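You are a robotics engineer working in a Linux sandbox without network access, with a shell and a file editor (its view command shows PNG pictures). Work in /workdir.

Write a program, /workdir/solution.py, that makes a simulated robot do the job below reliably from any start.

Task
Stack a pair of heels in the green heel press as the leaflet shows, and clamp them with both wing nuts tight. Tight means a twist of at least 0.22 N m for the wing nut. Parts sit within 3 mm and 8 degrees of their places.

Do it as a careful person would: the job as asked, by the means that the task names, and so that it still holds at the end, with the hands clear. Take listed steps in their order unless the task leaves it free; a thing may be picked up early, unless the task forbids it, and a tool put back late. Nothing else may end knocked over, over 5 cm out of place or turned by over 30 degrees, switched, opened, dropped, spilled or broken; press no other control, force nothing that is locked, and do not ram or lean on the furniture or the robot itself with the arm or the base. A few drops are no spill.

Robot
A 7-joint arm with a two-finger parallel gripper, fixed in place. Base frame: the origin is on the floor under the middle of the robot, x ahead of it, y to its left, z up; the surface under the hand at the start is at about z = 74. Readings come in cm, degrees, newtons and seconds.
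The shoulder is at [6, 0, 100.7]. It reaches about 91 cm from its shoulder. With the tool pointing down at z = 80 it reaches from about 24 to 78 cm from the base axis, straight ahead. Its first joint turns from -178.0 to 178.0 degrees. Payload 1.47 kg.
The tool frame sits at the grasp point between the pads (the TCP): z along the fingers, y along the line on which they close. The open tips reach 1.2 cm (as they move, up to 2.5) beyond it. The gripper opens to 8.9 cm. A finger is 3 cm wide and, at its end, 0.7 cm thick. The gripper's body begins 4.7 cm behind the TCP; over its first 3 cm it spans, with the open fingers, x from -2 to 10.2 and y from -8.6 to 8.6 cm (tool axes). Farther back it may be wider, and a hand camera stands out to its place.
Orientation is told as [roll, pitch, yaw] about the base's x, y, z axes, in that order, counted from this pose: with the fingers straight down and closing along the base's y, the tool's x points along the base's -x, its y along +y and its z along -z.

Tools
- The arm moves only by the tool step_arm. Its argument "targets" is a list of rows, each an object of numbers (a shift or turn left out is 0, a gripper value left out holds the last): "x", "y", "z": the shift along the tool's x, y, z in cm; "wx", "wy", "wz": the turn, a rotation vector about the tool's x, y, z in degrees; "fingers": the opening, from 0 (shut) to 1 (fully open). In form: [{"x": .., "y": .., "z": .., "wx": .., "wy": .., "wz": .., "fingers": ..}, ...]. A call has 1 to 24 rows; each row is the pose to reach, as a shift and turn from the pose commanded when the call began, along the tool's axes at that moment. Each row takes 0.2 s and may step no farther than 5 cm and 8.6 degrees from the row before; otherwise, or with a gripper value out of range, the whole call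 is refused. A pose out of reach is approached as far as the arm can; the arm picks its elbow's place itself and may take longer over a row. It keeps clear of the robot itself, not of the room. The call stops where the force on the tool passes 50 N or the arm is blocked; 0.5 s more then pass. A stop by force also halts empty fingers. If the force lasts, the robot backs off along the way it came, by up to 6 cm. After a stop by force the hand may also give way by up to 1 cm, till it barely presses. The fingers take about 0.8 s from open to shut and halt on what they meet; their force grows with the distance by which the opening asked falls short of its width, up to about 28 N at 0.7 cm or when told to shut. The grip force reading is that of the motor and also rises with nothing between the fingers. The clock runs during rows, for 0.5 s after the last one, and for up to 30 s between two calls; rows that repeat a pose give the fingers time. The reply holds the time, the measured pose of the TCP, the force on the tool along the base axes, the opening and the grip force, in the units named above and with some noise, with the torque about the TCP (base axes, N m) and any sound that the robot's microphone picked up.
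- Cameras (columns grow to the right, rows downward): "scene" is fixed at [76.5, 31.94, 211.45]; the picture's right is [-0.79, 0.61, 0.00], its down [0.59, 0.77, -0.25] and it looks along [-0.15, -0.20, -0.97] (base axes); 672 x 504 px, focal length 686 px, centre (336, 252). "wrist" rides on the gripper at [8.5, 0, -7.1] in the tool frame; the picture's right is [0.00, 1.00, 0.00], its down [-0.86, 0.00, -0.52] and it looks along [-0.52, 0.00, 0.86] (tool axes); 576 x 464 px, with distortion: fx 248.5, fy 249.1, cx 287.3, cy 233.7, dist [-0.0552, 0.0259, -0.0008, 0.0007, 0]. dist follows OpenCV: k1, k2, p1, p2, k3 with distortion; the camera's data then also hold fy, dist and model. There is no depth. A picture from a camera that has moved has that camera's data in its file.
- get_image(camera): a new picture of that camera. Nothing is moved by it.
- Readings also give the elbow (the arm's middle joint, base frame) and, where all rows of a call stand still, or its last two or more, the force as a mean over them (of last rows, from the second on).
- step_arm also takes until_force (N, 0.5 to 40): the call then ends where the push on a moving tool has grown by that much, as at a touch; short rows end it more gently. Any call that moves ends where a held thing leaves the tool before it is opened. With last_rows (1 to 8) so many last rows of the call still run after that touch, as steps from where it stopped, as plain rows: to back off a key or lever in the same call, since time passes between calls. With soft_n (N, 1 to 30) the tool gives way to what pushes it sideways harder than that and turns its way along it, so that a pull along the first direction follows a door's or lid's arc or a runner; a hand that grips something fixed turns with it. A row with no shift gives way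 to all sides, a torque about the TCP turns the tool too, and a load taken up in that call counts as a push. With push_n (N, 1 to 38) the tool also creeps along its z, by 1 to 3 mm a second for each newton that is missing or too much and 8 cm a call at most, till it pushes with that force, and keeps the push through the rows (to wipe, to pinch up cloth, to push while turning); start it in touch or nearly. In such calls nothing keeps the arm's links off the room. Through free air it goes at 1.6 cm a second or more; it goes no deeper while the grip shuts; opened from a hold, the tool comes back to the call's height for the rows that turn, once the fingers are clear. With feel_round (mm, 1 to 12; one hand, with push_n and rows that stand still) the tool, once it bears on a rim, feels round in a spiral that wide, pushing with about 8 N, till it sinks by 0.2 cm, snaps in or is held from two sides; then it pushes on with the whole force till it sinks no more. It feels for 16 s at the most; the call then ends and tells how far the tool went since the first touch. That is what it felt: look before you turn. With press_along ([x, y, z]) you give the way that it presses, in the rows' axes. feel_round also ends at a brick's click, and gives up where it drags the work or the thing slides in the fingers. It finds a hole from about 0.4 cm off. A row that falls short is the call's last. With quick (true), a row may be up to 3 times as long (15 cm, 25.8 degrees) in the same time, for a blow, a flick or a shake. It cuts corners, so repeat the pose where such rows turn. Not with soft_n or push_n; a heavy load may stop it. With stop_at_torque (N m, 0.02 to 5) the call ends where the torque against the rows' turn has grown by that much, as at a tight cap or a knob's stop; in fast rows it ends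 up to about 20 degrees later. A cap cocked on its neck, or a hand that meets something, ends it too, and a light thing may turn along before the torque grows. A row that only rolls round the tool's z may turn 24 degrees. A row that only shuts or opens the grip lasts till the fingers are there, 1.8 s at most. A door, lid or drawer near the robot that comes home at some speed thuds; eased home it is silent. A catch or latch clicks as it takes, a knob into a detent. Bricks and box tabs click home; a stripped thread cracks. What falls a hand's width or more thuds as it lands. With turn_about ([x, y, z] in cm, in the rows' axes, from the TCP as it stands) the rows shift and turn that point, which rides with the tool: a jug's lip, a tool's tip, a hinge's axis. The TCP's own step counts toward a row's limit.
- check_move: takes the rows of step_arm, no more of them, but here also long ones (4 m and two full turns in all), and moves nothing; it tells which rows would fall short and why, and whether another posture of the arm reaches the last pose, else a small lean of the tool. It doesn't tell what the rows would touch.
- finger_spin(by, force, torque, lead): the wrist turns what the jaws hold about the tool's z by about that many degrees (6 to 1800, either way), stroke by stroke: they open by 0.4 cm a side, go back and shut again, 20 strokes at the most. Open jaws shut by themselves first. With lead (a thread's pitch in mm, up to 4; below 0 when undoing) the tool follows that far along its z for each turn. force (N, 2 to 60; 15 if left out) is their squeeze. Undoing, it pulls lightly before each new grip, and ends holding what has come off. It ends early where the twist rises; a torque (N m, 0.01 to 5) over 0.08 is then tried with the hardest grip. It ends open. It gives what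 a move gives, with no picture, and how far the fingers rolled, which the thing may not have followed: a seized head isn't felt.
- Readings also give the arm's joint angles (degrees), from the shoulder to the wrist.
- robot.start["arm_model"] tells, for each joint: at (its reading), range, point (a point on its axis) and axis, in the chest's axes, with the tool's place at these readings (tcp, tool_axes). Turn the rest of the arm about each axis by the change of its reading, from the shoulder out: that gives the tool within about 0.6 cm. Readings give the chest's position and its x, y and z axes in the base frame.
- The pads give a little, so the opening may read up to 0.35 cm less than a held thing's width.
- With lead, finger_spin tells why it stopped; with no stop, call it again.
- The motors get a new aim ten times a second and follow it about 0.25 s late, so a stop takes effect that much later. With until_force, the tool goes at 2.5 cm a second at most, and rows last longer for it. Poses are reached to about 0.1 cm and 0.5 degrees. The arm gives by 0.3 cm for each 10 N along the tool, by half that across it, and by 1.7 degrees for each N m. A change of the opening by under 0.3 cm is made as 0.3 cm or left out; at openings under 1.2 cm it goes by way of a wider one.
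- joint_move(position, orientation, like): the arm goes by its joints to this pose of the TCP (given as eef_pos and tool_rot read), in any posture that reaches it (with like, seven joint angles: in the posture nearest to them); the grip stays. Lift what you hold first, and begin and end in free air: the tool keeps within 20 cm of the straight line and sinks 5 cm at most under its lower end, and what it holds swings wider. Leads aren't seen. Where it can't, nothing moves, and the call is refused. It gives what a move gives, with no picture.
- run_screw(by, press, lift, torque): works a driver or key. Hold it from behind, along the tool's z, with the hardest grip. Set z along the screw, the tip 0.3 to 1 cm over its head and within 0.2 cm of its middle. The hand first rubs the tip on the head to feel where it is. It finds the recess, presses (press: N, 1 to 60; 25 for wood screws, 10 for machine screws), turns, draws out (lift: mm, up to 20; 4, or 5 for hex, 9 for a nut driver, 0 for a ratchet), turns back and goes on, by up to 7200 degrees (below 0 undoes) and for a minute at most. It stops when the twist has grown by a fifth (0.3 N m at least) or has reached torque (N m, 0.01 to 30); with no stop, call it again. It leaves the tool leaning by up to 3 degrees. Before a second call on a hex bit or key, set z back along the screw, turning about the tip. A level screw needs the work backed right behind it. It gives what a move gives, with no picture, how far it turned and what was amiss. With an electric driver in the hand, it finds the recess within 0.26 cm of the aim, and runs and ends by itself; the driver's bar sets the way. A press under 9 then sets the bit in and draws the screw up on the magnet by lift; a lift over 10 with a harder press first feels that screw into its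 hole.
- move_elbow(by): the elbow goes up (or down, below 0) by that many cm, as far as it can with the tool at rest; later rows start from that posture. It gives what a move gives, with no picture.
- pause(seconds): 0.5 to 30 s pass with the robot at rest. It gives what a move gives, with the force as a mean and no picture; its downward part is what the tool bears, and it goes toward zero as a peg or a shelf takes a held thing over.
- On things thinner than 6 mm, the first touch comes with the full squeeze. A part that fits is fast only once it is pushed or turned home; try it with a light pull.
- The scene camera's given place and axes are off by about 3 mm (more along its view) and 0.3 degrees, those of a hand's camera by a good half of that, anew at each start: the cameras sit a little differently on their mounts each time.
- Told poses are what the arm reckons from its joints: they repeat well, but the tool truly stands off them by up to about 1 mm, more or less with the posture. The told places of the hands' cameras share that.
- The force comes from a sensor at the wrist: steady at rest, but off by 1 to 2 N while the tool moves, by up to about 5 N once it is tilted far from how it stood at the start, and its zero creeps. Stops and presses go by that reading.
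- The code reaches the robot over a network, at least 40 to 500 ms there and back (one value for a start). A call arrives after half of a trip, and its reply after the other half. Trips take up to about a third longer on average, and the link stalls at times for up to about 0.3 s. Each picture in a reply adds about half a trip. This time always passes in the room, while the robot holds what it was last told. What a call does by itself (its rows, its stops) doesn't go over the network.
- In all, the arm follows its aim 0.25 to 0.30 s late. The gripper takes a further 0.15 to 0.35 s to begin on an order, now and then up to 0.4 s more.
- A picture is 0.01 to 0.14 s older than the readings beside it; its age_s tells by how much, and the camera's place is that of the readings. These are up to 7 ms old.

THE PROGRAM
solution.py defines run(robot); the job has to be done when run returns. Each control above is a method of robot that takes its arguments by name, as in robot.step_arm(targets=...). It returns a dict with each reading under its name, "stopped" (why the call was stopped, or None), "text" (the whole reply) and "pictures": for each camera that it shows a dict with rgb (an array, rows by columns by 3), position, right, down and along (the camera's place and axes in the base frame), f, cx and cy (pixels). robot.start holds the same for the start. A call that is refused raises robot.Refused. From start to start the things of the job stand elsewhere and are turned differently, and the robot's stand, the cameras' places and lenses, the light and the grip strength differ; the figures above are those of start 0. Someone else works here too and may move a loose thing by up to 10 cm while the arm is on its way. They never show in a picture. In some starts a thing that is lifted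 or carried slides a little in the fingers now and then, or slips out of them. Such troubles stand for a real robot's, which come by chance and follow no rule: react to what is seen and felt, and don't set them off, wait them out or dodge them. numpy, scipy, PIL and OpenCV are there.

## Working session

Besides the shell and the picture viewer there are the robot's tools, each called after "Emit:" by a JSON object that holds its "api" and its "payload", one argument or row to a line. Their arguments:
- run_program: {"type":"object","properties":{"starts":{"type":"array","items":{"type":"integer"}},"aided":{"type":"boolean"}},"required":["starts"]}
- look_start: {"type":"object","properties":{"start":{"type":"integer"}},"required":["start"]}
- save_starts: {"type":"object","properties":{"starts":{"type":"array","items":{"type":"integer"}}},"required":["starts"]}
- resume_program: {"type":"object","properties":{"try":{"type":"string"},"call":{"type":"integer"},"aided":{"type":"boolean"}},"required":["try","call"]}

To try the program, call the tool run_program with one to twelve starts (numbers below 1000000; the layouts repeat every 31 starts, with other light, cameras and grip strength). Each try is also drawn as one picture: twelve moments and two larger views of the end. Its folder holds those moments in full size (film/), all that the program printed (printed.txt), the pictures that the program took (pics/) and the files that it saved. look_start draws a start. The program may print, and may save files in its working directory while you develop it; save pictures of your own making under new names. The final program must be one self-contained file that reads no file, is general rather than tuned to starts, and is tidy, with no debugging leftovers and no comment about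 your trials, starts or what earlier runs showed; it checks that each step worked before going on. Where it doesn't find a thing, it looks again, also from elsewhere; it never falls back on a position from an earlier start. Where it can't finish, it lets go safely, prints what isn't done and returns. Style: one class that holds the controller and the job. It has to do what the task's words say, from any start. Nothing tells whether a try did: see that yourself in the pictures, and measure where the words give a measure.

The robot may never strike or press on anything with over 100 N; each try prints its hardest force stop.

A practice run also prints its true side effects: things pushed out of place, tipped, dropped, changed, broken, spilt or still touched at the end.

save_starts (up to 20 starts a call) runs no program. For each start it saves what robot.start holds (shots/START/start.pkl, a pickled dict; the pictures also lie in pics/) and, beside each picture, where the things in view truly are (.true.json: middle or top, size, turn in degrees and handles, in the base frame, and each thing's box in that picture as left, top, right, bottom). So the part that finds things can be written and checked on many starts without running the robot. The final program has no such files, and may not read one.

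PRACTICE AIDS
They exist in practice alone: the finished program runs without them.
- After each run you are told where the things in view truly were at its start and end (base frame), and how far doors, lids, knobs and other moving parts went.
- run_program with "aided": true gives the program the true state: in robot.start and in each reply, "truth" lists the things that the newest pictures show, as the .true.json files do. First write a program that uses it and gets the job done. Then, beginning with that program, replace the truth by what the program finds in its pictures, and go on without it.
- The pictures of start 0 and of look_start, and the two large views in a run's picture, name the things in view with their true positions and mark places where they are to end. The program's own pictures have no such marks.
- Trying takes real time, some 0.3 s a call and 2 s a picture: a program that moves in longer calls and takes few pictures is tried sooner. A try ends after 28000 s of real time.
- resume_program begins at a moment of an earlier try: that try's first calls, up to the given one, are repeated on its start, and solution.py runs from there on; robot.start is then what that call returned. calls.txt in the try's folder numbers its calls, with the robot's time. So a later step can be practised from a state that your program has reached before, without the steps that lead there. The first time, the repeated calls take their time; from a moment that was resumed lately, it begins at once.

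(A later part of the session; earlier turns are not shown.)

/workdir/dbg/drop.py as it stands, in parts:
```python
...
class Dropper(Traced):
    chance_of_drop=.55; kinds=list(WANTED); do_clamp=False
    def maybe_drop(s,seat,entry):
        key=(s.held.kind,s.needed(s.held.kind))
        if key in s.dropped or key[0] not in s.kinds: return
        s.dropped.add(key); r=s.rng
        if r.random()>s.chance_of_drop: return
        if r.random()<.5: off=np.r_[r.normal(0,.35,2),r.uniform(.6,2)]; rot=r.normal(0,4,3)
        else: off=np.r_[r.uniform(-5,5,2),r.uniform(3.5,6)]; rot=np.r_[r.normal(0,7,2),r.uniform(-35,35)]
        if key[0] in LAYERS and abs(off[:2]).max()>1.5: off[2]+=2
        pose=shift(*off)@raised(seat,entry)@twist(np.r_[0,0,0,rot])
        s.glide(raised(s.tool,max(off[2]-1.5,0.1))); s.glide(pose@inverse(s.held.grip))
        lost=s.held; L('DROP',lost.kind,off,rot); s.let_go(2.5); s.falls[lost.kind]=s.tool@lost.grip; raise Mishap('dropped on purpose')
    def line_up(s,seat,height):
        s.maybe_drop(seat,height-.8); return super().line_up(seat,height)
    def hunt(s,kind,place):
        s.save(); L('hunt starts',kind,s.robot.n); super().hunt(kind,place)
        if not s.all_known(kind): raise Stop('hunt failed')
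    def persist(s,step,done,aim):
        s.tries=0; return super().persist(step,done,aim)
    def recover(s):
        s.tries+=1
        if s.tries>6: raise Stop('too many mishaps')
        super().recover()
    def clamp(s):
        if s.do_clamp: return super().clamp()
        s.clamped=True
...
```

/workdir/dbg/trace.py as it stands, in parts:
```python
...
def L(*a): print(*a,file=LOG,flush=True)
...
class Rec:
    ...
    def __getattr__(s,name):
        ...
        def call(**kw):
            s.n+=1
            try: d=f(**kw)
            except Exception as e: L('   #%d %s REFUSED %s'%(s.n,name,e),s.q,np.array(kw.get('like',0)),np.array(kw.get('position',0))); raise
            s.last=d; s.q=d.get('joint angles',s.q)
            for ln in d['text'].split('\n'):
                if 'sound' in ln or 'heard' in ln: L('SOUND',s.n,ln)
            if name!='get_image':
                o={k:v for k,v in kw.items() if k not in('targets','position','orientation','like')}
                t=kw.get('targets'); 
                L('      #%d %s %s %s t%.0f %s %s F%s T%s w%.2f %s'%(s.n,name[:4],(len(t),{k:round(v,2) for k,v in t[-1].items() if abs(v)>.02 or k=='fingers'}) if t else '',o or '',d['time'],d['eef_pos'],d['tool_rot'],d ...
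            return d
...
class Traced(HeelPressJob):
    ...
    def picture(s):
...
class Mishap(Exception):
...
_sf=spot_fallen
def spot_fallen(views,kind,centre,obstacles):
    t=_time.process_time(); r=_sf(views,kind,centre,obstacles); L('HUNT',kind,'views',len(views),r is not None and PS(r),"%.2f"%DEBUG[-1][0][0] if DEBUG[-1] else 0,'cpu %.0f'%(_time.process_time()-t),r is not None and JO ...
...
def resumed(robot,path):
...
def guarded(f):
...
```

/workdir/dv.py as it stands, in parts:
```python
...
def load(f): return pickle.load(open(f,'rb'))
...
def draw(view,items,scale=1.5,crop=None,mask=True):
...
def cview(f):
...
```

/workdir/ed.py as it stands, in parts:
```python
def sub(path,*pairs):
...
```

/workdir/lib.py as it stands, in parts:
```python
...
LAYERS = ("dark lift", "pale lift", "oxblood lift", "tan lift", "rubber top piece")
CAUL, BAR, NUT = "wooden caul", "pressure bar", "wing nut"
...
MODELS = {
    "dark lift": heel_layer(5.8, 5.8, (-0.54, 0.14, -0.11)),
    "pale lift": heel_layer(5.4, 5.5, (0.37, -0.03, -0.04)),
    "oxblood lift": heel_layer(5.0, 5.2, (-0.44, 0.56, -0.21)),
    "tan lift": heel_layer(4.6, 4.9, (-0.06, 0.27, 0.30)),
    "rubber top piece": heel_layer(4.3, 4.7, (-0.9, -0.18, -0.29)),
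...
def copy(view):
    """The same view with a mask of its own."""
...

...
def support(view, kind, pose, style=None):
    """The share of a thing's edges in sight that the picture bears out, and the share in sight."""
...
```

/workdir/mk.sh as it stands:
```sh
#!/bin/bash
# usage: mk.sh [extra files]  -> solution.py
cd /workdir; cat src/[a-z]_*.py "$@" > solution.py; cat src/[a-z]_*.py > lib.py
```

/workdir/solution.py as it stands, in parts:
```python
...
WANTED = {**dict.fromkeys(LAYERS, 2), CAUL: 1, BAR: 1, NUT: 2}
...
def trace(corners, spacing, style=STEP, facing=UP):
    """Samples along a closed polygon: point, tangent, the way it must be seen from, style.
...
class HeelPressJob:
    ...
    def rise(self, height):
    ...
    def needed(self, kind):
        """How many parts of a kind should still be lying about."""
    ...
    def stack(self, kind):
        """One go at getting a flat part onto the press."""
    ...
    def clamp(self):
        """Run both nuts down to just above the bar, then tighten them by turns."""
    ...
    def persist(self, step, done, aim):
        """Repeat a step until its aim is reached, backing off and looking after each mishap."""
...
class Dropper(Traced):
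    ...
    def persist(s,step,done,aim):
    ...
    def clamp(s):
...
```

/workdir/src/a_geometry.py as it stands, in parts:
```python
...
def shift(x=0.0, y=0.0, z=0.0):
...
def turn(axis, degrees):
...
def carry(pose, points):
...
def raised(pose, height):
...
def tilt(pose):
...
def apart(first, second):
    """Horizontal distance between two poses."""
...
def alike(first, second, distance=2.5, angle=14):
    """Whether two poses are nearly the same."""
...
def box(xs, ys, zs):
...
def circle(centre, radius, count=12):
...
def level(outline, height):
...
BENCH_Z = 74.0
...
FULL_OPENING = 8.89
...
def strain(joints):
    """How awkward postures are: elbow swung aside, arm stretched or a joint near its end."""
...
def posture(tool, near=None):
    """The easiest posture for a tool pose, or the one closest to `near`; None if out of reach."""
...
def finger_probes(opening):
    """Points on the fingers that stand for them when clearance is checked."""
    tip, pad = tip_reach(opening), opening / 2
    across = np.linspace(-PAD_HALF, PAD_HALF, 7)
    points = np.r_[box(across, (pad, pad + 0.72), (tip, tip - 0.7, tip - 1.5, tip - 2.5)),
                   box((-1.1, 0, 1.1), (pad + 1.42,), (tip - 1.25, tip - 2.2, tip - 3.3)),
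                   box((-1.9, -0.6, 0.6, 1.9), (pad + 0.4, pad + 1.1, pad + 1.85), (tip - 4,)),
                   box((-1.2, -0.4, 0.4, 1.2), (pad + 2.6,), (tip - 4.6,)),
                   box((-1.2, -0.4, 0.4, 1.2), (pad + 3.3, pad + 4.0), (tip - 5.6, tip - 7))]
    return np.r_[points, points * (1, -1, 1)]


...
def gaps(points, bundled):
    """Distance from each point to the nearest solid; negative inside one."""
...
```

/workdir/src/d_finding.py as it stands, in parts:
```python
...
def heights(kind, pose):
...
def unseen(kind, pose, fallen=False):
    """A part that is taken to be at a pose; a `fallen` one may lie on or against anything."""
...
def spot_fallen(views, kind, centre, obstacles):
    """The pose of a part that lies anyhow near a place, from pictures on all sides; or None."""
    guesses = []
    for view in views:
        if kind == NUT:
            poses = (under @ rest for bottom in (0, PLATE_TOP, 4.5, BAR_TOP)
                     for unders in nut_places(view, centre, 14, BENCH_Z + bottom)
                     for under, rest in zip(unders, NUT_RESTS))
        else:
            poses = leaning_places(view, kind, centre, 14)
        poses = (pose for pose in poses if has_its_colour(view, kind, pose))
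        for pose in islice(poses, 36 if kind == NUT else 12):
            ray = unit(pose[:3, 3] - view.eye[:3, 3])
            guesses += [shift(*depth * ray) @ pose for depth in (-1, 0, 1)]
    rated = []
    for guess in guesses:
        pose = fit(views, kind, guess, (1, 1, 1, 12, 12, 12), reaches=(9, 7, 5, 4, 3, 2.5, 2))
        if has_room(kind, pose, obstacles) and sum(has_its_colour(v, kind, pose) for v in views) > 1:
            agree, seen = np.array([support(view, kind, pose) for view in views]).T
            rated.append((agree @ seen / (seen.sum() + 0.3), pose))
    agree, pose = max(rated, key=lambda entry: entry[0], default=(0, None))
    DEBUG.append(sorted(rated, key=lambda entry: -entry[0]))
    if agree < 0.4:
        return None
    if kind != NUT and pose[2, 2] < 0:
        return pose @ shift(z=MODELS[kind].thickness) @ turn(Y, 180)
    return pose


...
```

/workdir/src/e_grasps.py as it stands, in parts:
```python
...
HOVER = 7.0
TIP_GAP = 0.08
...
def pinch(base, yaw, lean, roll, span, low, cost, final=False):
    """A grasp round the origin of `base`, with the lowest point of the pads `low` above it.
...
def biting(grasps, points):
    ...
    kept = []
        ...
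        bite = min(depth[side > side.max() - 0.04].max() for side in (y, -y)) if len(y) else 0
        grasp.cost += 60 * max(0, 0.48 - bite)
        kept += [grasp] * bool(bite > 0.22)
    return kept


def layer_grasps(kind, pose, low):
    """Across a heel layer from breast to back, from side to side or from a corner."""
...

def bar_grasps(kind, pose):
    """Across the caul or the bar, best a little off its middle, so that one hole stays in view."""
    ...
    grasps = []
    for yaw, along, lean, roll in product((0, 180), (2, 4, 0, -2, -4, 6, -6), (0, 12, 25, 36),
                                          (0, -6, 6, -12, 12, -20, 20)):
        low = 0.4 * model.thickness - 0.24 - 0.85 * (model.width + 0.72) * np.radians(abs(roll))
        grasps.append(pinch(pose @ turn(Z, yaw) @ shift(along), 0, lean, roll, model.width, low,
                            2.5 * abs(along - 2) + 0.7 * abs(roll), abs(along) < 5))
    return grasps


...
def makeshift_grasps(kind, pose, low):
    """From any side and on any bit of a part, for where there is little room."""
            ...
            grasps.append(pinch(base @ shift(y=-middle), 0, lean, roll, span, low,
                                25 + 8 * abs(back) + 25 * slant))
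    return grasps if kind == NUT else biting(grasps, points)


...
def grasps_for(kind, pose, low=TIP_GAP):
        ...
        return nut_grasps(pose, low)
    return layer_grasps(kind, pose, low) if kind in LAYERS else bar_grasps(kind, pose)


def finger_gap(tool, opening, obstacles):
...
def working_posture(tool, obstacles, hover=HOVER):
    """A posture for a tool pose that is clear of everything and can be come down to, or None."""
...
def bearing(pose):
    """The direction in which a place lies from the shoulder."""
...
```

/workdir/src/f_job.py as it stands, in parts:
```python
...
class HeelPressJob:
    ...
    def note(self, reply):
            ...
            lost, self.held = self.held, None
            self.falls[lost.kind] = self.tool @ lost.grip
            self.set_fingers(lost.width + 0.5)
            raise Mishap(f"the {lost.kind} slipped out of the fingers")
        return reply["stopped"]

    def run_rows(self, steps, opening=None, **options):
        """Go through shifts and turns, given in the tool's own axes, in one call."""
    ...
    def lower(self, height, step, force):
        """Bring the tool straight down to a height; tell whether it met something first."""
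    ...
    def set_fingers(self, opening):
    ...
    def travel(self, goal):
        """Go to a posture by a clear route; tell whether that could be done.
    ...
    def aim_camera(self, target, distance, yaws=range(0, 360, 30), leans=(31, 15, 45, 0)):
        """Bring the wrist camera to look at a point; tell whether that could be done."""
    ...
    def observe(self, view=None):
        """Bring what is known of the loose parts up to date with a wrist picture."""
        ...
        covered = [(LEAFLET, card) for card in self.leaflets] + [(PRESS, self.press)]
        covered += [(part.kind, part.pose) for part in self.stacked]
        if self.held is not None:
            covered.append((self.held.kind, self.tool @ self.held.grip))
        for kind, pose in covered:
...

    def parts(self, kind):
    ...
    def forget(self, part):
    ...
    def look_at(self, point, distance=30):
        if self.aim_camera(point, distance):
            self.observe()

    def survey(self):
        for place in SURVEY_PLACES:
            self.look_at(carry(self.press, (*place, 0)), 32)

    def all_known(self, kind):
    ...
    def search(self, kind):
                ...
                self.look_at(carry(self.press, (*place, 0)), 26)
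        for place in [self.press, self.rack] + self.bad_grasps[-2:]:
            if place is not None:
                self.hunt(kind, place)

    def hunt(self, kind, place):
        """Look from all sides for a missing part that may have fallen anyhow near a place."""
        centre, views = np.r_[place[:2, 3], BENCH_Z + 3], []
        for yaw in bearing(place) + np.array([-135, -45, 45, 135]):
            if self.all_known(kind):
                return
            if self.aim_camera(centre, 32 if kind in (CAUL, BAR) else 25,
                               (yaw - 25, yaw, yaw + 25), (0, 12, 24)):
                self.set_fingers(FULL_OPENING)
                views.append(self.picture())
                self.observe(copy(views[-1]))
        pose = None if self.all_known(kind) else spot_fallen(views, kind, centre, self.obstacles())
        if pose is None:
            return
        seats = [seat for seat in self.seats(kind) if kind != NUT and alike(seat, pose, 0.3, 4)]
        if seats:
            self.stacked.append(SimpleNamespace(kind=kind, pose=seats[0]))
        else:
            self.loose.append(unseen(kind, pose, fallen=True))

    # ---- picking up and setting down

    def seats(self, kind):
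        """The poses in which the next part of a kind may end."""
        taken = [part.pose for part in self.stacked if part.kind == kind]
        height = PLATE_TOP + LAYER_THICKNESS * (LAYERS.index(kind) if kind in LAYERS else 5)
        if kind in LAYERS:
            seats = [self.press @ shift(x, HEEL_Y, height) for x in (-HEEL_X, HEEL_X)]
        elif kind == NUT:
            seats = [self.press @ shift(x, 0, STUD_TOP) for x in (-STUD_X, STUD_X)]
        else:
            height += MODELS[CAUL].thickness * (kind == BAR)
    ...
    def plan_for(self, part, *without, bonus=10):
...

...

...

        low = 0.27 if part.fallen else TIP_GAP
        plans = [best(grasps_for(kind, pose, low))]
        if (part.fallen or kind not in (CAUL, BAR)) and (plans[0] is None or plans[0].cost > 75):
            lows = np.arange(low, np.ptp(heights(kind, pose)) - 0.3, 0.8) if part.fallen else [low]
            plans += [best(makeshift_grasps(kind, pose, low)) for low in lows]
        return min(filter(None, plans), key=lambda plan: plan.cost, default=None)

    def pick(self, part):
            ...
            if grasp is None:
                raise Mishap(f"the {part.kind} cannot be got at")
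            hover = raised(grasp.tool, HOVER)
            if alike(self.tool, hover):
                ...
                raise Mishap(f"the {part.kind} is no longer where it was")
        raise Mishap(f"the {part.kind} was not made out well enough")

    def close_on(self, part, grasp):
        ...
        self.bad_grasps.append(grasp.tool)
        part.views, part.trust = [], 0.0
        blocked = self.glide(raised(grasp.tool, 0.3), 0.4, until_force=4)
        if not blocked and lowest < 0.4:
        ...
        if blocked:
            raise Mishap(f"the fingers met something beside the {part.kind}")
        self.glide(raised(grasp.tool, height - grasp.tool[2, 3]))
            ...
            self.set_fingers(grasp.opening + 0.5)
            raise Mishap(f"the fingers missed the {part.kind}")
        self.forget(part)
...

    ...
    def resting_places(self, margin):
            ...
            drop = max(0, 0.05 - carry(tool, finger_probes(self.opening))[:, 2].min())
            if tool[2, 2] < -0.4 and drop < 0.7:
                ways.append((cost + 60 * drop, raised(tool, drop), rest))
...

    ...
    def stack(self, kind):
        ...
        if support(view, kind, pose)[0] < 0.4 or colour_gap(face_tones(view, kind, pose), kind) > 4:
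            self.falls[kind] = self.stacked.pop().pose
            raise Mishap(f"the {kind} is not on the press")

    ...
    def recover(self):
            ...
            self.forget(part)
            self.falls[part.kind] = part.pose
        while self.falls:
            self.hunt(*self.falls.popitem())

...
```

```bash
cd /workdir && cat > t20.py <<'EOF'
import sys
from dv import *
last={}
for f in sorted(glob.glob(f'runs/{sys.argv[1]}/c0*.pkl')):
    for t in load(f)['truth'] or []:
        if any(t['name'].startswith(a) for a in sys.argv[2:]):
            k=(tuple(t['centre']),t['yaw'])
            if k not in last: last[k]=1; print(f[-8:-4],t['name'],k)
EOF
python t20.py 032_start104 "bar rest" leaf | head; sed -n 599,622p runs/032_start104/log.txt | cut -c1-200
```

```text
0003 bar rest ((52.4, -8.6, 74.6), 180.0)
0003 leaflet ((52.0, -24.6, 87.3), 180.0)
0415 bar rest ((52.3, -9.5, 74.6), -178.0)
0494 bar rest ((52.4, -10.2, 74.6), -180.0)
0494 leaflet ((52.0, -24.7, 87.3), -180.0)
0511 bar rest ((52.4, -10.4, 74.6), -180.0)
0511 leaflet ((52.0, -24.8, 87.3), -180.0)
0639 leaflet ((52.0, -25.3, 87.3), 180.0)
MISHAP dropped on purpose
      #493 step (5, {'x': -0.35, 'y': -0.78, 'z': -4.93})  t1041 [54.41, 2.81, 90.89] [-9.0, -4.0, -175.5] F[0.0, -0.1, 0.6] T[0.03, 0.01, 0.0] w4.48 
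      #494 picture
hunt starts pressure bar 494
FETCH pressure bar at call 494 cpu 161
      #495 join   t1047 [54.34, -4.55, 83.7] [-0.1, 0.0, 179.5] F[-0.1, -0.1, 0.6] T[0.03, 0.01, -0.01] w4.48  q [ -2  13  -4 124   1  43  -6] dq 0
      #496 picture
  grasp pressure bar (52.30 -4.54 74.00 y-0.1 t0.0) tool y-0 lean 0 span 2.0 open 2.7 cost 15 final True err [-0.   -0.14  0.  ] yaw -0/180.0 tilt 0/180
      #497 step (4, {'x': -2.04, 'z': 3.55, 'wx': -0.1, 'wz': -0.35, 'fingers': 0.3})  t1051 [52.3, -4.58, 80.1] [0.0, 0.2, -179.9] F[0.0, -0.1, 0.8] T[0.03, 0.02, -0.01] w2.69 
      #498 step (1, {'fingers': 0.3})  t1052 [52.32, -4.58, 80.12] [0.0, 0.2, -179.9] F[0.0, 0.0, 0.8] T[0.01, 0.02, -0.01] w2.69 
      #499 step (9, {'x': -0.04, 'y': -0.04, 'z': 3.17, 'wy': -0.2, 'wz': 0.25}) {'until_force': 4} t1055 [52.28, -4.52, 77.27] [-0.2, -0.3, -179.9] F[-0.6, -0.4, 1.5] T[0.1, -0.02, 0.01] w2.69 stoppe
MISHAP the fingers met something beside the pressure bar
      #500 step (5, {'x': -0.03, 'z': -5.0})  t1057 [52.29, -4.44, 82.28] [0.0, -0.3, -179.9] F[-0.1, -0.2, 0.5] T[0.04, 0.0, -0.01] w2.69 
      #501 picture
FETCH pressure bar at call 501 cpu 167
      #502 join   t1066 [50.28, -4.73, 83.64] [5.9, 0.0, -0.2] F[-0.1, -0.3, 0.6] T[0.05, 0.0, 0.01] w2.69  q [ -2   7  -6 132  10  42 164] dq 5
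      #503 picture
  grasp pressure bar (52.29 -4.53 74.02 y-0.1 t0.0) tool y180 lean 6 span 2.0 open 2.7 cost 46 final True err [-0.01 -0.13  0.02] yaw -0/180.0 tilt 0/180
      #504 step (3, {'y': -0.43, 'z': 3.52, 'wx': -0.1, 'wz': -0.13, 'fingers': 0.3})  t1070 [50.29, -4.87, 80.05] [5.9, 0.1, -0.1] F[-0.1, -0.2, 0.8] T[0.03, 0.01, 0.0] w2.69 
      #505 step (1, {'fingers': 0.3})  t1072 [50.32, -4.87, 80.09] [5.9, 0.0, -0.1] F[-0.1, -0.2, 0.8] T[0.03, 0.01, 0.0] w2.69 
      #506 step (9, {'x': 0.03, 'y': -0.25, 'z': 3.19, 'wx': -0.1, 'wz': -0.03}) {'until_force': 4} t1074 [50.34, -4.7, 76.85] [5.9, 0.0, -0.1] F[-0.1, -0.4, 0.8] T[0.06, 0.0, 0.0] w2.69 
      #507 step (7, {'y': -0.07, 'z': 0.63}) {'until_force': 4} t1076 [50.25, -4.73, 76.71] [5.9, 0.0, -0.1] F[-0.2, 0.0, 1.1] T[0.02, 0.02, 0.0] w2.62 stopped in row 5: the force on the tool changed 
      #508 step (2, {'x': -0.04, 'y': -0.08, 'z': 0.11, 'wx': -0.1, 'wz': -0.03})  t1078 [50.28, -4.81, 76.7] [6.3, -0.1, 0.0] F[-0.4, 0.5, 3.2] T[0.02, 0.01, 0.0] w2.62 
      #509 step (1, {'fingers': 0.0})  t1079 [50.29, -4.86, 76.71] [6.3, -0.1, -0.1] F[-0.8, -0.3, 3.9] T[0.02, 0.03, 0.0] w2.05 
```

```bash
cd /workdir; python - <<'EOF'
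from dv import *
best={}
for f in sorted(glob.glob('runs/032_start10[14]/c0*.pkl')):
    P=load(f)
    for t in P['truth'] or []:
        if t['name'] in LAYERS+(CAUL,BAR) and (t['tilt']<3 or t['tilt']>177) and 'start101' in f:
            d=np.array(t['centre'])-P['position']; c=d@P['along']/np.linalg.norm(d)
            if t['centre'][2]<76.1 and c>.85:
                k=(t['name'],t['tilt']>90)
                if k not in best or np.linalg.norm(d)<best[k][0]: best[k]=(np.linalg.norm(d),f,t['centre'])
ims=[]
for k in sorted(best):
    if (k[0],True) in best:
        v,P=cview(best[k][1]); ims.append(draw(v,[],1.9,(best[k][2],80),False)); cv2.putText(ims[-1],str(k),(5,15),0,.45,(0,255,255),1)
while len(ims)%4: ims.append(ims[0]*0)
cv2.imwrite('v/a.png',np.vstack([np.hstack(ims[i:i+4]) for i in range(0,len(ims),4)]))
EOF
```

```text
(no output)
```

View /workdir/v/a.png

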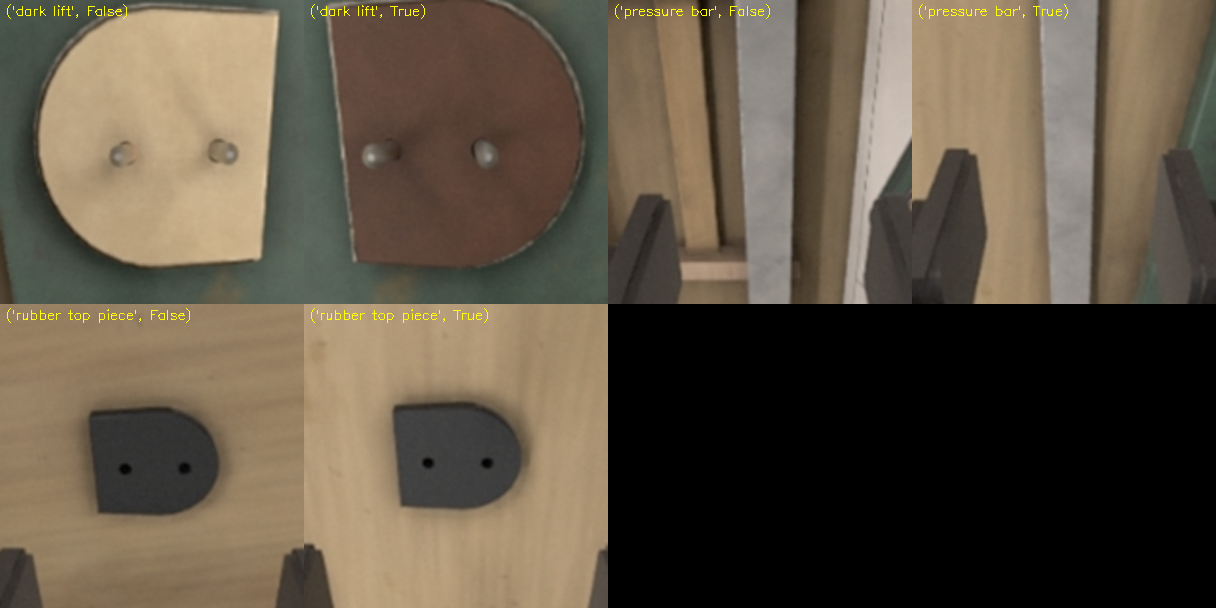

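```bash
cd /workdir && cat > p1.py <<'EOF'
from ed import sub
sub('a_geometry.py',
(('''    points = np.r_[box(across, (pad, pad + 0.72), (tip, tip - 0.7''','''    return np.r_[points, points * (1, -1, 1)]'''),
'''    link = np.linspace(-1.9, 1.9, 6)
    points = np.r_[box(across, (pad, pad + 0.72), tip - np.array([0, 0.7, 1.5, 2.3, 3.1])),
                   box((-1.1, 0, 1.1), (pad + 1.42,), (tip - 1.25, tip - 2.2, tip - 3.3)),
                   box(link, (pad + 0.35, pad + 1.1, pad + 1.85), (tip - 4,)),
                   box(link, 0.8 * pad + np.array([0.5, 1.3, 2.1]), (tip - 5.2,)),
                   box(link, 0.6 * pad + np.array([0.7, 1.5, 2.3]), (tip - 6.3,)),
                   box((-1.2, -0.4, 0.4, 1.2), (pad + 2.6,), (tip - 4.6,)),
                   box((-1.2, -0.4, 0.4, 1.2), (pad + 3.3, pad + 4.0), (tip - 5.6, tip - 7))]
'''))
sub('e_grasps.py',
('''        grasp.cost += 60 * max(0, 0.48 - bite)
''','''        grasp.cost += 40 * max(0, 0.48 - bite) + 25 * (0.72 - min(bite, 1.3))
'''),
('25 + 8 * abs(back) + 25 * slant','25 + 8 * abs(back) + 35 * slant'),
('''    for yaw, along, lean, roll in product((0, 180), (2, 4, 0, -2, -4, 6, -6), (0, 12, 25, 36),
                                          (0, -6, 6, -12, 12, -20, 20)):
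        low = 0.4 * model.thickness - 0.24 - 0.85 * (model.width + 0.72) * np.radians(abs(roll))
        grasps.append(pinch(pose @ turn(Z, yaw) @ shift(along), 0, lean, roll, model.width, low,
                            2.5 * abs(along - 2) + 0.7 * abs(roll), abs(along) < 5))
''','''    for yaw, along, lean, roll in product((0, 180), range(-8, 9, 2), (0, 12, 25, 36),
                                          (0, -6, 6, -12, 12, -20, 20)):
        deeper = 0.32 - 0.4 * model.thickness + 0.85 * (model.width + 0.72) * np.radians(abs(roll))
        grasps.append(pinch(pose @ turn(Z, yaw) @ shift(along), 0, lean, roll, model.width,
                            min(low - deeper, 0.3),
                            2.5 * abs(along - 2) + 0.7 * abs(roll) + 20 * (low - TIP_GAP),
                            abs(along) < 5))
'''),
('def bar_grasps(kind, pose):','def bar_grasps(kind, pose, low):'),
('''    return layer_grasps(kind, pose, low) if kind in LAYERS else bar_grasps(kind, pose)
''','''    return (layer_grasps if kind in LAYERS else bar_grasps)(kind, pose, low)
'''))
sub('d_finding.py',
('''def spot_fallen(''','''def borne_out(views, kind, pose):
    """The share of a part's edges in sight that several pictures bear out."""
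    agree, seen = np.array([support(view, kind, pose) for view in views]).T
    return agree @ seen / (seen.sum() + 0.3)


def lies_plainly(kind, pose):
    """Whether a part rests on the bench alone."""
    return heights(kind, pose).min() < BENCH_Z + 0.3 and (kind == NUT or tilt(pose) < 2.5)


def spot_fallen('''),
('''            agree, seen = np.array([support(view, kind, pose) for view in views]).T
            rated.append((agree @ seen / (seen.sum() + 0.3), pose))
''','''            rated.append((borne_out(views, kind, pose), pose))
'''),
('    if agree < 0.4:\n        return None','    if agree < 0.48:\n        return None'))
sub('f_job.py',
('''        covered += [(part.kind, part.pose) for part in self.stacked]
''','''        covered += [(part.kind, part.pose)
                    for part in self.stacked + [part for part in self.loose if part.fallen]]
'''),
('''        for place in [self.press, self.rack] + self.bad_grasps[-2:]:
            if place is not None:
                self.hunt(kind, place)
''','''        for place in [self.press, self.rack] + self.bad_grasps[-2:]:
            if place is not None and not self.all_known(kind):
                self.hunt(kind, place)
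'''),
(("    def hunt(","    # ---- picking up"),'''    def hunt(self, kind, place):
        """Look from all sides for a part that may have fallen anyhow near a place."""
        centre, views = np.r_[place[:2, 3], BENCH_Z + 3], []
        for yaw in bearing(place) + np.array([-135, -45, 45, 135]):
            if self.aim_camera(centre, 32 if kind in (CAUL, BAR) else 25,
                               (yaw - 25, yaw, yaw + 25), (0, 12, 24)):
                self.set_fingers(FULL_OPENING)
                views.append(self.picture())
                self.observe(copy(views[-1]))
        if len(views) < 2:
            return
        for part in self.parts(kind):
            if apart(part.pose, place) < 14 and not (
                    lies_plainly(kind, part.pose) and borne_out(views, kind, part.pose) > 0.62):
                self.forget(part)
        while not self.all_known(kind):
            pose = spot_fallen(views, kind, centre, self.obstacles())
            if pose is None:
                break
            seats = [seat for seat in self.seats(kind) if kind != NUT and alike(seat, pose, 0.35, 4)]
            if seats:
                self.stacked.append(SimpleNamespace(kind=kind, pose=seats[0]))
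            else:
                self.loose.append(unseen(kind, pose, not lies_plainly(kind, pose)))

    def lose(self, part, why):
        """Break off a step after which a part has to be looked for anew."""
        self.falls[part.kind] = part.pose
        raise Mishap(why)

'''),
('''        low = 0.27 if part.fallen else TIP_GAP
        plans = [best(grasps_for(kind, pose, low))]
        if (part.fallen or kind not in (CAUL, BAR)) and (plans[0] is None or plans[0].cost > 75):
            lows = np.arange(low, np.ptp(heights(kind, pose)) - 0.3, 0.8) if part.fallen else [low]
            plans += [best(makeshift_grasps(kind, pose, low)) for low in lows]
''','''        lows = [-0.5, -0.15, TIP_GAP, 0.27] if part.fallen else [TIP_GAP]
        plans = [best([grasp for low in lows for grasp in grasps_for(kind, pose, low)])]
        if (part.fallen or kind not in (CAUL, BAR)) and (plans[0] is None or plans[0].cost > 75):
            if part.fallen:
                lows = [-0.4, *np.arange(0.27, np.ptp(heights(kind, pose)) - 0.3, 0.9)]
            plans += [best(makeshift_grasps(kind, pose, low)) for low in lows]
'''),
('''                raise Mishap(f"the {part.kind} cannot be got at")
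''','''                self.drag(part)
                self.lose(part, f"there was no room to grip the {part.kind}")
'''),
('''        raise Mishap(f"the {part.kind} was not made out well enough")
''','''        self.lose(part, f"the {part.kind} was not made out well enough")

    def drag(self, part):
        """Press on a part with the fingertips and draw it a little way towards more room."""
        obstacles, skin = self.obstacles((part,)), carry(part.pose, MODELS[part.kind].skin)
        footprint, options = level(skin[:, :2], BENCH_Z - 3), []
        for way, yaw in product(level(circle((0, 0), 1, 16), 0), range(0, 360, 30)):
            tool = pinch(shift(*skin.mean(0)), yaw, 0, 0, 0, 0.3, 0).tool
            if all(finger_gap(shift(*far * way) @ tool, 0, obstacles) > 0.1 for far in range(4)):
                room = sum(gaps(footprint + far * way, obstacles).min() for far in range(1, 4))
                joints = working_posture(tool, obstacles)
                if joints is not None:
                    options.append((room - 0.02 * strain(joints) + self.chance.random(),
                                    way, tool, joints))
        for _, way, tool, joints in sorted(options, key=lambda option: -option[0])[:3]:
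            if self.travel(posture(raised(tool, HOVER), joints)):
                self.set_fingers(0)
                self.lower(tool[2, 3] - 1, 0.25, 4)
                steps = np.arange(0, 3.5, 0.25)[:, None] * np.r_[way @ self.tool[:3, :3], 0, 0, 0]
                self.run_rows(steps, push_n=8)
                part.pose = shift(*3 * way) @ part.pose
                return
'''),
('''            raise Mishap(f"the fingers met something beside the {part.kind}")''','''            self.lose(part, f"the fingers met something beside the {part.kind}")'''),
('''            raise Mishap(f"the fingers missed the {part.kind}")''','''            self.lose(part, f"the fingers missed the {part.kind}")'''),
('''        part.views, part.trust = [], 0.0
''','''        part.views, part.trust = [], 0.1
'''),
('''            self.falls[lost.kind] = self.tool @ lost.grip
            self.set_fingers(lost.width + 0.5)
            raise Mishap(f"the {lost.kind} slipped out of the fingers")
''','''            self.set_fingers(lost.width + 0.5)
            self.lose(unseen(lost.kind, self.tool @ lost.grip),
                      f"the {lost.kind} slipped out of the fingers")
'''),
('''            self.falls[kind] = self.stacked.pop().pose
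            raise Mishap(f"the {kind} is not on the press")''','''            self.lose(self.stacked.pop(), f"the {kind} is not on the press")'''),
('''        self.observe()
        for part in [part for part in self.loose if part.fallen and not part.trust]:
            self.forget(part)
            self.falls[part.kind] = part.pose
''','''        self.observe()
'''),
('''        self.falls[part.kind] = part.pose
        raise Mishap(why)''','''        self.falls[part.kind] = part.pose
        self.forget(part)
        raise Mishap(why)'''),
('tool[2, 2] < -0.4 and drop < 0.7','tool[2, 2] < -0.4 and drop < (0.7 if kind == NUT else 1.2)'),
)
EOF
python p1.py && ./mk.sh dbg/trace.py && python t19.py 032_start100@244:ox 032_start100@267:ox 032_start100@289:ox 032_start103:wood | cut -c1-150; (python t12.py 0 all new > v/o0.txt & python t12.py 1 all new > v/o1.txt; wait); cat v/o0.txt v/o1.txt | sort -n | cut -c1-150
```

```text
032_start100@244 oxblood lift (65.21 6.47 76.61 y-156.4 t20.5) fallen True in press (-8.12 2.12 2.49 y23.5 t20.5) sunk 0.11 near []
     cost 58 final False span 5.2 open 6.7 yaw 15 lean 24 tips 1.84 bite 0.00 t 0.9
     cost 58 final False span 5.2 open 6.7 yaw 15 lean 24 tips 1.84 bite 0.00 t 4.0
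032_start100@267 oxblood lift (65.06 11.78 76.65 y-154.1 t22.7) fallen True in press (-7.98 -3.18 2.53 y25.8 t22.7) sunk 0.47 near [('wing', '(63.24 1
     cost 78 final False span 5.9 open 7.4 yaw -18 lean 26 tips 1.54 bite 0.00 t 8.3
     cost 78 final False span 5.9 open 7.4 yaw -18 lean 26 tips 1.54 bite 0.00 t 30.7
032_start100@289 oxblood lift (64.64 11.28 76.74 y-150.5 t25.1) fallen True in press (-7.57 -2.68 2.63 y29.4 t25.1) sunk 0.43 near [('wing', '(63.29 1
     cost 69 final False span 5.9 open 7.4 yaw -17 lean 21 tips 1.72 bite 0.00 t 1.1
     cost 65 final False span 6.0 open 6.7 yaw -8 lean 17 tips 1.45 bite 0.00 t 5.3
032_start103 wooden caul (54.86 0.53 74.08 y2.4 t0.0) fallen False in press (-2.87 -7.04 0.02 y-177.9 t0.0) sunk 0.26 near []
     None t 5.9
     None t 34.5
0 2 FFFFFFFF-FFF ['rubber top piece(67.05 -12.91 74.00 y-78.0 t0.0)', 't90 F c24 l0 s26 w4.4', 't90 F c18 l10 s35 w4.4']
1 2 FrFFFFFFFFFF ['t90 F c14 l10 s3 w4.4', 't90 F c14 l10 s6 w4.4']
2 2 FFF-FFFFFFFF ['pale lift(56.65 -47.17 74.00 y-161.0 t0.0)', 't90 F c12 l45 s22 w4.4', 't90 F c2 l63 s21 w4.4']
3 2 FFFFFFFFFFFF ['t90 F c15 l45 s38 w4.4', 't90 F c23 l55 s61 w4.4']
4 2 rFFFFrFFFFFF ['t90 r c84 l8 s6 w3.1', 't90 F c14 l45 s30 w4.4']
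5 2 FFFFFrrFrFFF ['t90 F c39 l0 s2 w4.4', 't90 r c73 l0 s55 w2.8']
6 2 rFFFFFFFFFFF ['t90 F c4 l55 s23 w4.4', 't0 F c0 l0 s0 w1.6']
7 2 FFFFFFFFrFFF ['t90 F c27 l55 s40 w4.4', 't90 F c35 l10 s80 w4.4']
8 2 FFFFFFFFFFFF ['t90 F c3 l63 s30 w4.4', 't90 F c27 l55 s49 w4.4']
9 2 FFFFFrFFFFFF ['t90 r c58 l0 s28 w2.3', 't90 F c20 l10 s43 w4.4']
10 2 FFFrrFFFFFFF ['t90 r c64 l30 s6 w4.4', 't90 r c60 l15 s16 w2.3']
11 2 FFFFFFFFFFFF ['t90 r c71 l0 s2 w3.5', 't90 F c34 l0 s59 w4.4']
12 2 FrFFrFFFFFFF ['t90 F c5 l55 s28 w4.4', 't90 r c63 l30 s7 w2.3']
13 2 FFFFFFFFFFFF ['t90 F c13 l45 s27 w4.4', 't90 r c71 l0 s3 w4.3']
14 2 FFFFFFFrFFFF ['t90 r c75 l15 s1 w4.4', 't90 F c16 l45 s42 w4.4']
15 2 FFFFFFFFFFFF ['t90 r c64 l0 s1 w4.4', 't90 r c55 l0 s5 w2.3']
16 2 FFFrFFrFrFFF ['t90 F c32 l0 s0 w4.4', 't0 F c2 l0 s21 w1.6']
17 2 FrFFFFFFFFFF ['t90 r c110 l60 s49 w2.9', 't90 r c63 l30 s4 w2.3']
18 2 FFFFFFFFFFFF ['t90 F c24 l0 s25 w4.4', 't90 F c2 l63 s27 w4.4']
19 2 FFrFFFFFFFFF ['t90 r c76 l0 s2 w4.0', 't90 F c23 l0 s20 w4.4']
20 2 FFFFFFFFFFFF ['t90 F c12 l55 s53 w4.4', 't90 F c37 l0 s66 w4.4']
21 2 FFFFFFFFrFFF ['t90 F c22 l0 s2 w4.4', 't0 F c0 l0 s1 w1.6']
22 2 FFFFFFFFrFFF ['t90 F c14 l10 s4 w4.4', 't90 r c80 l0 s52 w2.3']
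23 2 FFFFFFFFFFFF ['t90 r c59 l15 s3 w2.3', 't90 F c20 l45 s54 w4.4']
24 2 FFFFFFFFFFFF ['t90 F c22 l0 s1 w4.4', 't90 F c8 l55 s39 w4.4']
25 2 FrFFrrFFFFFF ['t90 F c14 l10 s8 w4.4', 't90 r c76 l45 s25 w2.8']
26 2 FFFFFrFrFFFF ['t90 r c63 l30 s10 w2.3', 't90 F c30 l0 s49 w4.4']
27 2 FFFFFFFFFFFF ['t90 F c13 l45 s28 w4.4', 't90 F c23 l32 s23 w4.4']
28 2 FFFFFFFFFFFF ['t90 F c24 l10 s9 w4.4', 't90 F c10 l63 s55 w4.4']
29 2 FFFrFFFFrFFF ['t90 F c2 l63 s27 w4.4', 't90 r c63 l30 s10 w2.3']
30 2 FFFFFrFFrFFF ['t90 r c77 l15 s10 w4.4', 't90 F c32 l0 s55 w4.4']
```

```bash
cd /workdir && ls runs/032_start103/state*.pkl | tail -8 | xargs -n1 basename | tr '\n' ' '; grep -n "DROP wooden" -A5 runs/032_start103/log.txt | cut -c1-100; cat > cont.sh <<'EOF'
#!/bin/bash
# usage: cont.sh RUN STATE KINDPREFIX [hunt]  -> solution.py that goes on with that kind from a saved state
cat > dbg/cont.py <<EOT

def run(robot):
    job=resumed(robot,'/workdir/runs/$1/state%04d.pkl'%$2); kind=[k for k in WANTED if k.startswith('$3')][0]
    job.falls={}; job.clamped=False; n=job.needed(kind)
    def go():
        if '$4'=='hunt': job.hunt(kind,min(job.parts(kind),key=lambda p:apart(p.pose,job.press)).pose if len(job.parts(kind))==n else job.tool)
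        job.persist(job.screw_on if kind==NUT else lambda: job.stack(kind),lambda: not job.needed(kind),'go')
        if '$4'=='clamp': job.clamp(); job.rise(10)
    guarded(go); L('END')
EOT
./mk.sh dbg/trace.py dbg/cont.py
EOF
chmod +x cont.sh; grep -c REFUSED runs/032_start103/log.txt
```

```text
state0402.pkl state0422.pkl state0439.pkl state0441.pkl state0443.pkl state0445.pkl state0447.pkl state0449.pkl 540:DROP wooden caul [3.19 4.7  3.77] [ 5.06 10.08 21.68]
541-      #437 step (1, {'fingers': 0.69})  t981 [57.45, -1.17, 88.98] [-6.9, -8.2, -157.6] F[-0.7, 
542-MISHAP dropped on purpose
543-      #438 step (5, {'x': -0.71, 'y': -0.59, 'z': -4.91})  t983 [57.39, -1.16, 93.99] [-6.9, -8.
544-      #439 picture
545-hunt starts wooden caul 439
0
```

```bash
cd /workdir && ./cont.sh 032_start103 439 wood hunt
```

```text
(no output)
```

Emit:
{"api": "resume_program", "payload": {
  "try": "032_start103",
  "call": 439,
  "aided": true
}}

```text
start 103: the program ran to its end; ended at 1122 s after 52 calls; force stops 0; side effects: none; picture: runs/033_start103/film.png
truly, at the start (base frame, cm): dark lift middle [76.3, 6.8, 74.4], turned 175.0 degrees; dark lift middle [25.3, -19.7, 74.4], turned 98.0 degrees; pale lift middle [34.2, -15.2, 74.4], turned 126.0 degrees; pale lift middle [68.7, -5.9, 74.4], turned -109.0 degrees; oxblood lift middle [57.1, 1.2, 74.4], turned 160.0 degrees; oxblood lift middle [44.8, 0.7, 74.4], turned -88.0 degrees; tan lift middle [78.8, -7.0, 74.4], turned 6.0 degrees; tan lift middle [33.0, 5.7, 74.4], turned -66.0 degrees; rubber top piece middle [66.7, -16.8, 74.4], turned 161.0 degrees; rubber top piece middle [60.5, 10.2, 74.4], turned -94.0 degrees; wooden caul middle [29.5, -11.6, 75.2], turned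 69.0 degrees; pressure bar middle [52.0, -22.3, 75.6], turned 180.0 degrees; wing nut middle [79.8, -24.7, 74.8], turned 86.0 degrees; wing nut middle [36.7, 13.4, 74.8], turned -67.0 degrees
truly, at the end (base frame, cm): dark lift middle [48.0, -7.0, 76.0], turned -1.0 degrees; dark lift middle [56.0, -7.0, 76.0], turned 180.0 degrees; pale lift middle [56.0, -6.8, 76.8], turned -179.0 degrees; pale lift middle [48.0, -6.9, 76.8], turned 0.0 degrees; oxblood lift middle [56.0, -6.7, 77.6], turned -180.0 degrees; oxblood lift middle [48.0, -6.7, 77.6], turned 0.0 degrees; tan lift middle [48.0, -6.6, 78.4], turned -180.0 degrees; tan lift middle [56.0, -6.6, 78.4], turned -180.0 degrees; rubber top piece middle [56.0, -6.5, 79.2], turned -179.0 degrees; rubber top piece middle [48.0, -6.4, 79.2], turned -177.0 degrees; wooden caul middle [52.0, -6.5, 80.2], turned 0.0 degrees; pressure bar middle [52.0, -22.3, 75.6], turned 180.0 degrees; wing nut middle [79.8, -24.7, 74.8], turned 86.0 degrees; wing nut middle [36.7, 13.4, 74.8], turned -67.0 degrees; bar rest middle [52.0, -19.0, 74.6], turned 180.0 degrees; leaflet middle [52.0, -34.6, 87.3], turned 180.0 degrees
Trying again: there was no room to grip the wooden caul.
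```

```bash
cd /workdir && sed -i 's/if r.random()>s.chance_of_drop: return/if r.random()>(s.chance_of_drop if key[0] in LAYERS else .9): return/; s/chance_of_drop=.55/chance_of_drop=.4/; s/do_clamp=False/do_clamp=True/; s/if not s.all_known(kind): raise Stop(.hunt failed.)/if not s.all_known(kind): L("HUNT FAILED",s.robot.n)/' dbg/drop.py && ./mk.sh dbg/trace.py dbg/drop.py
```

```text
(no output)
```

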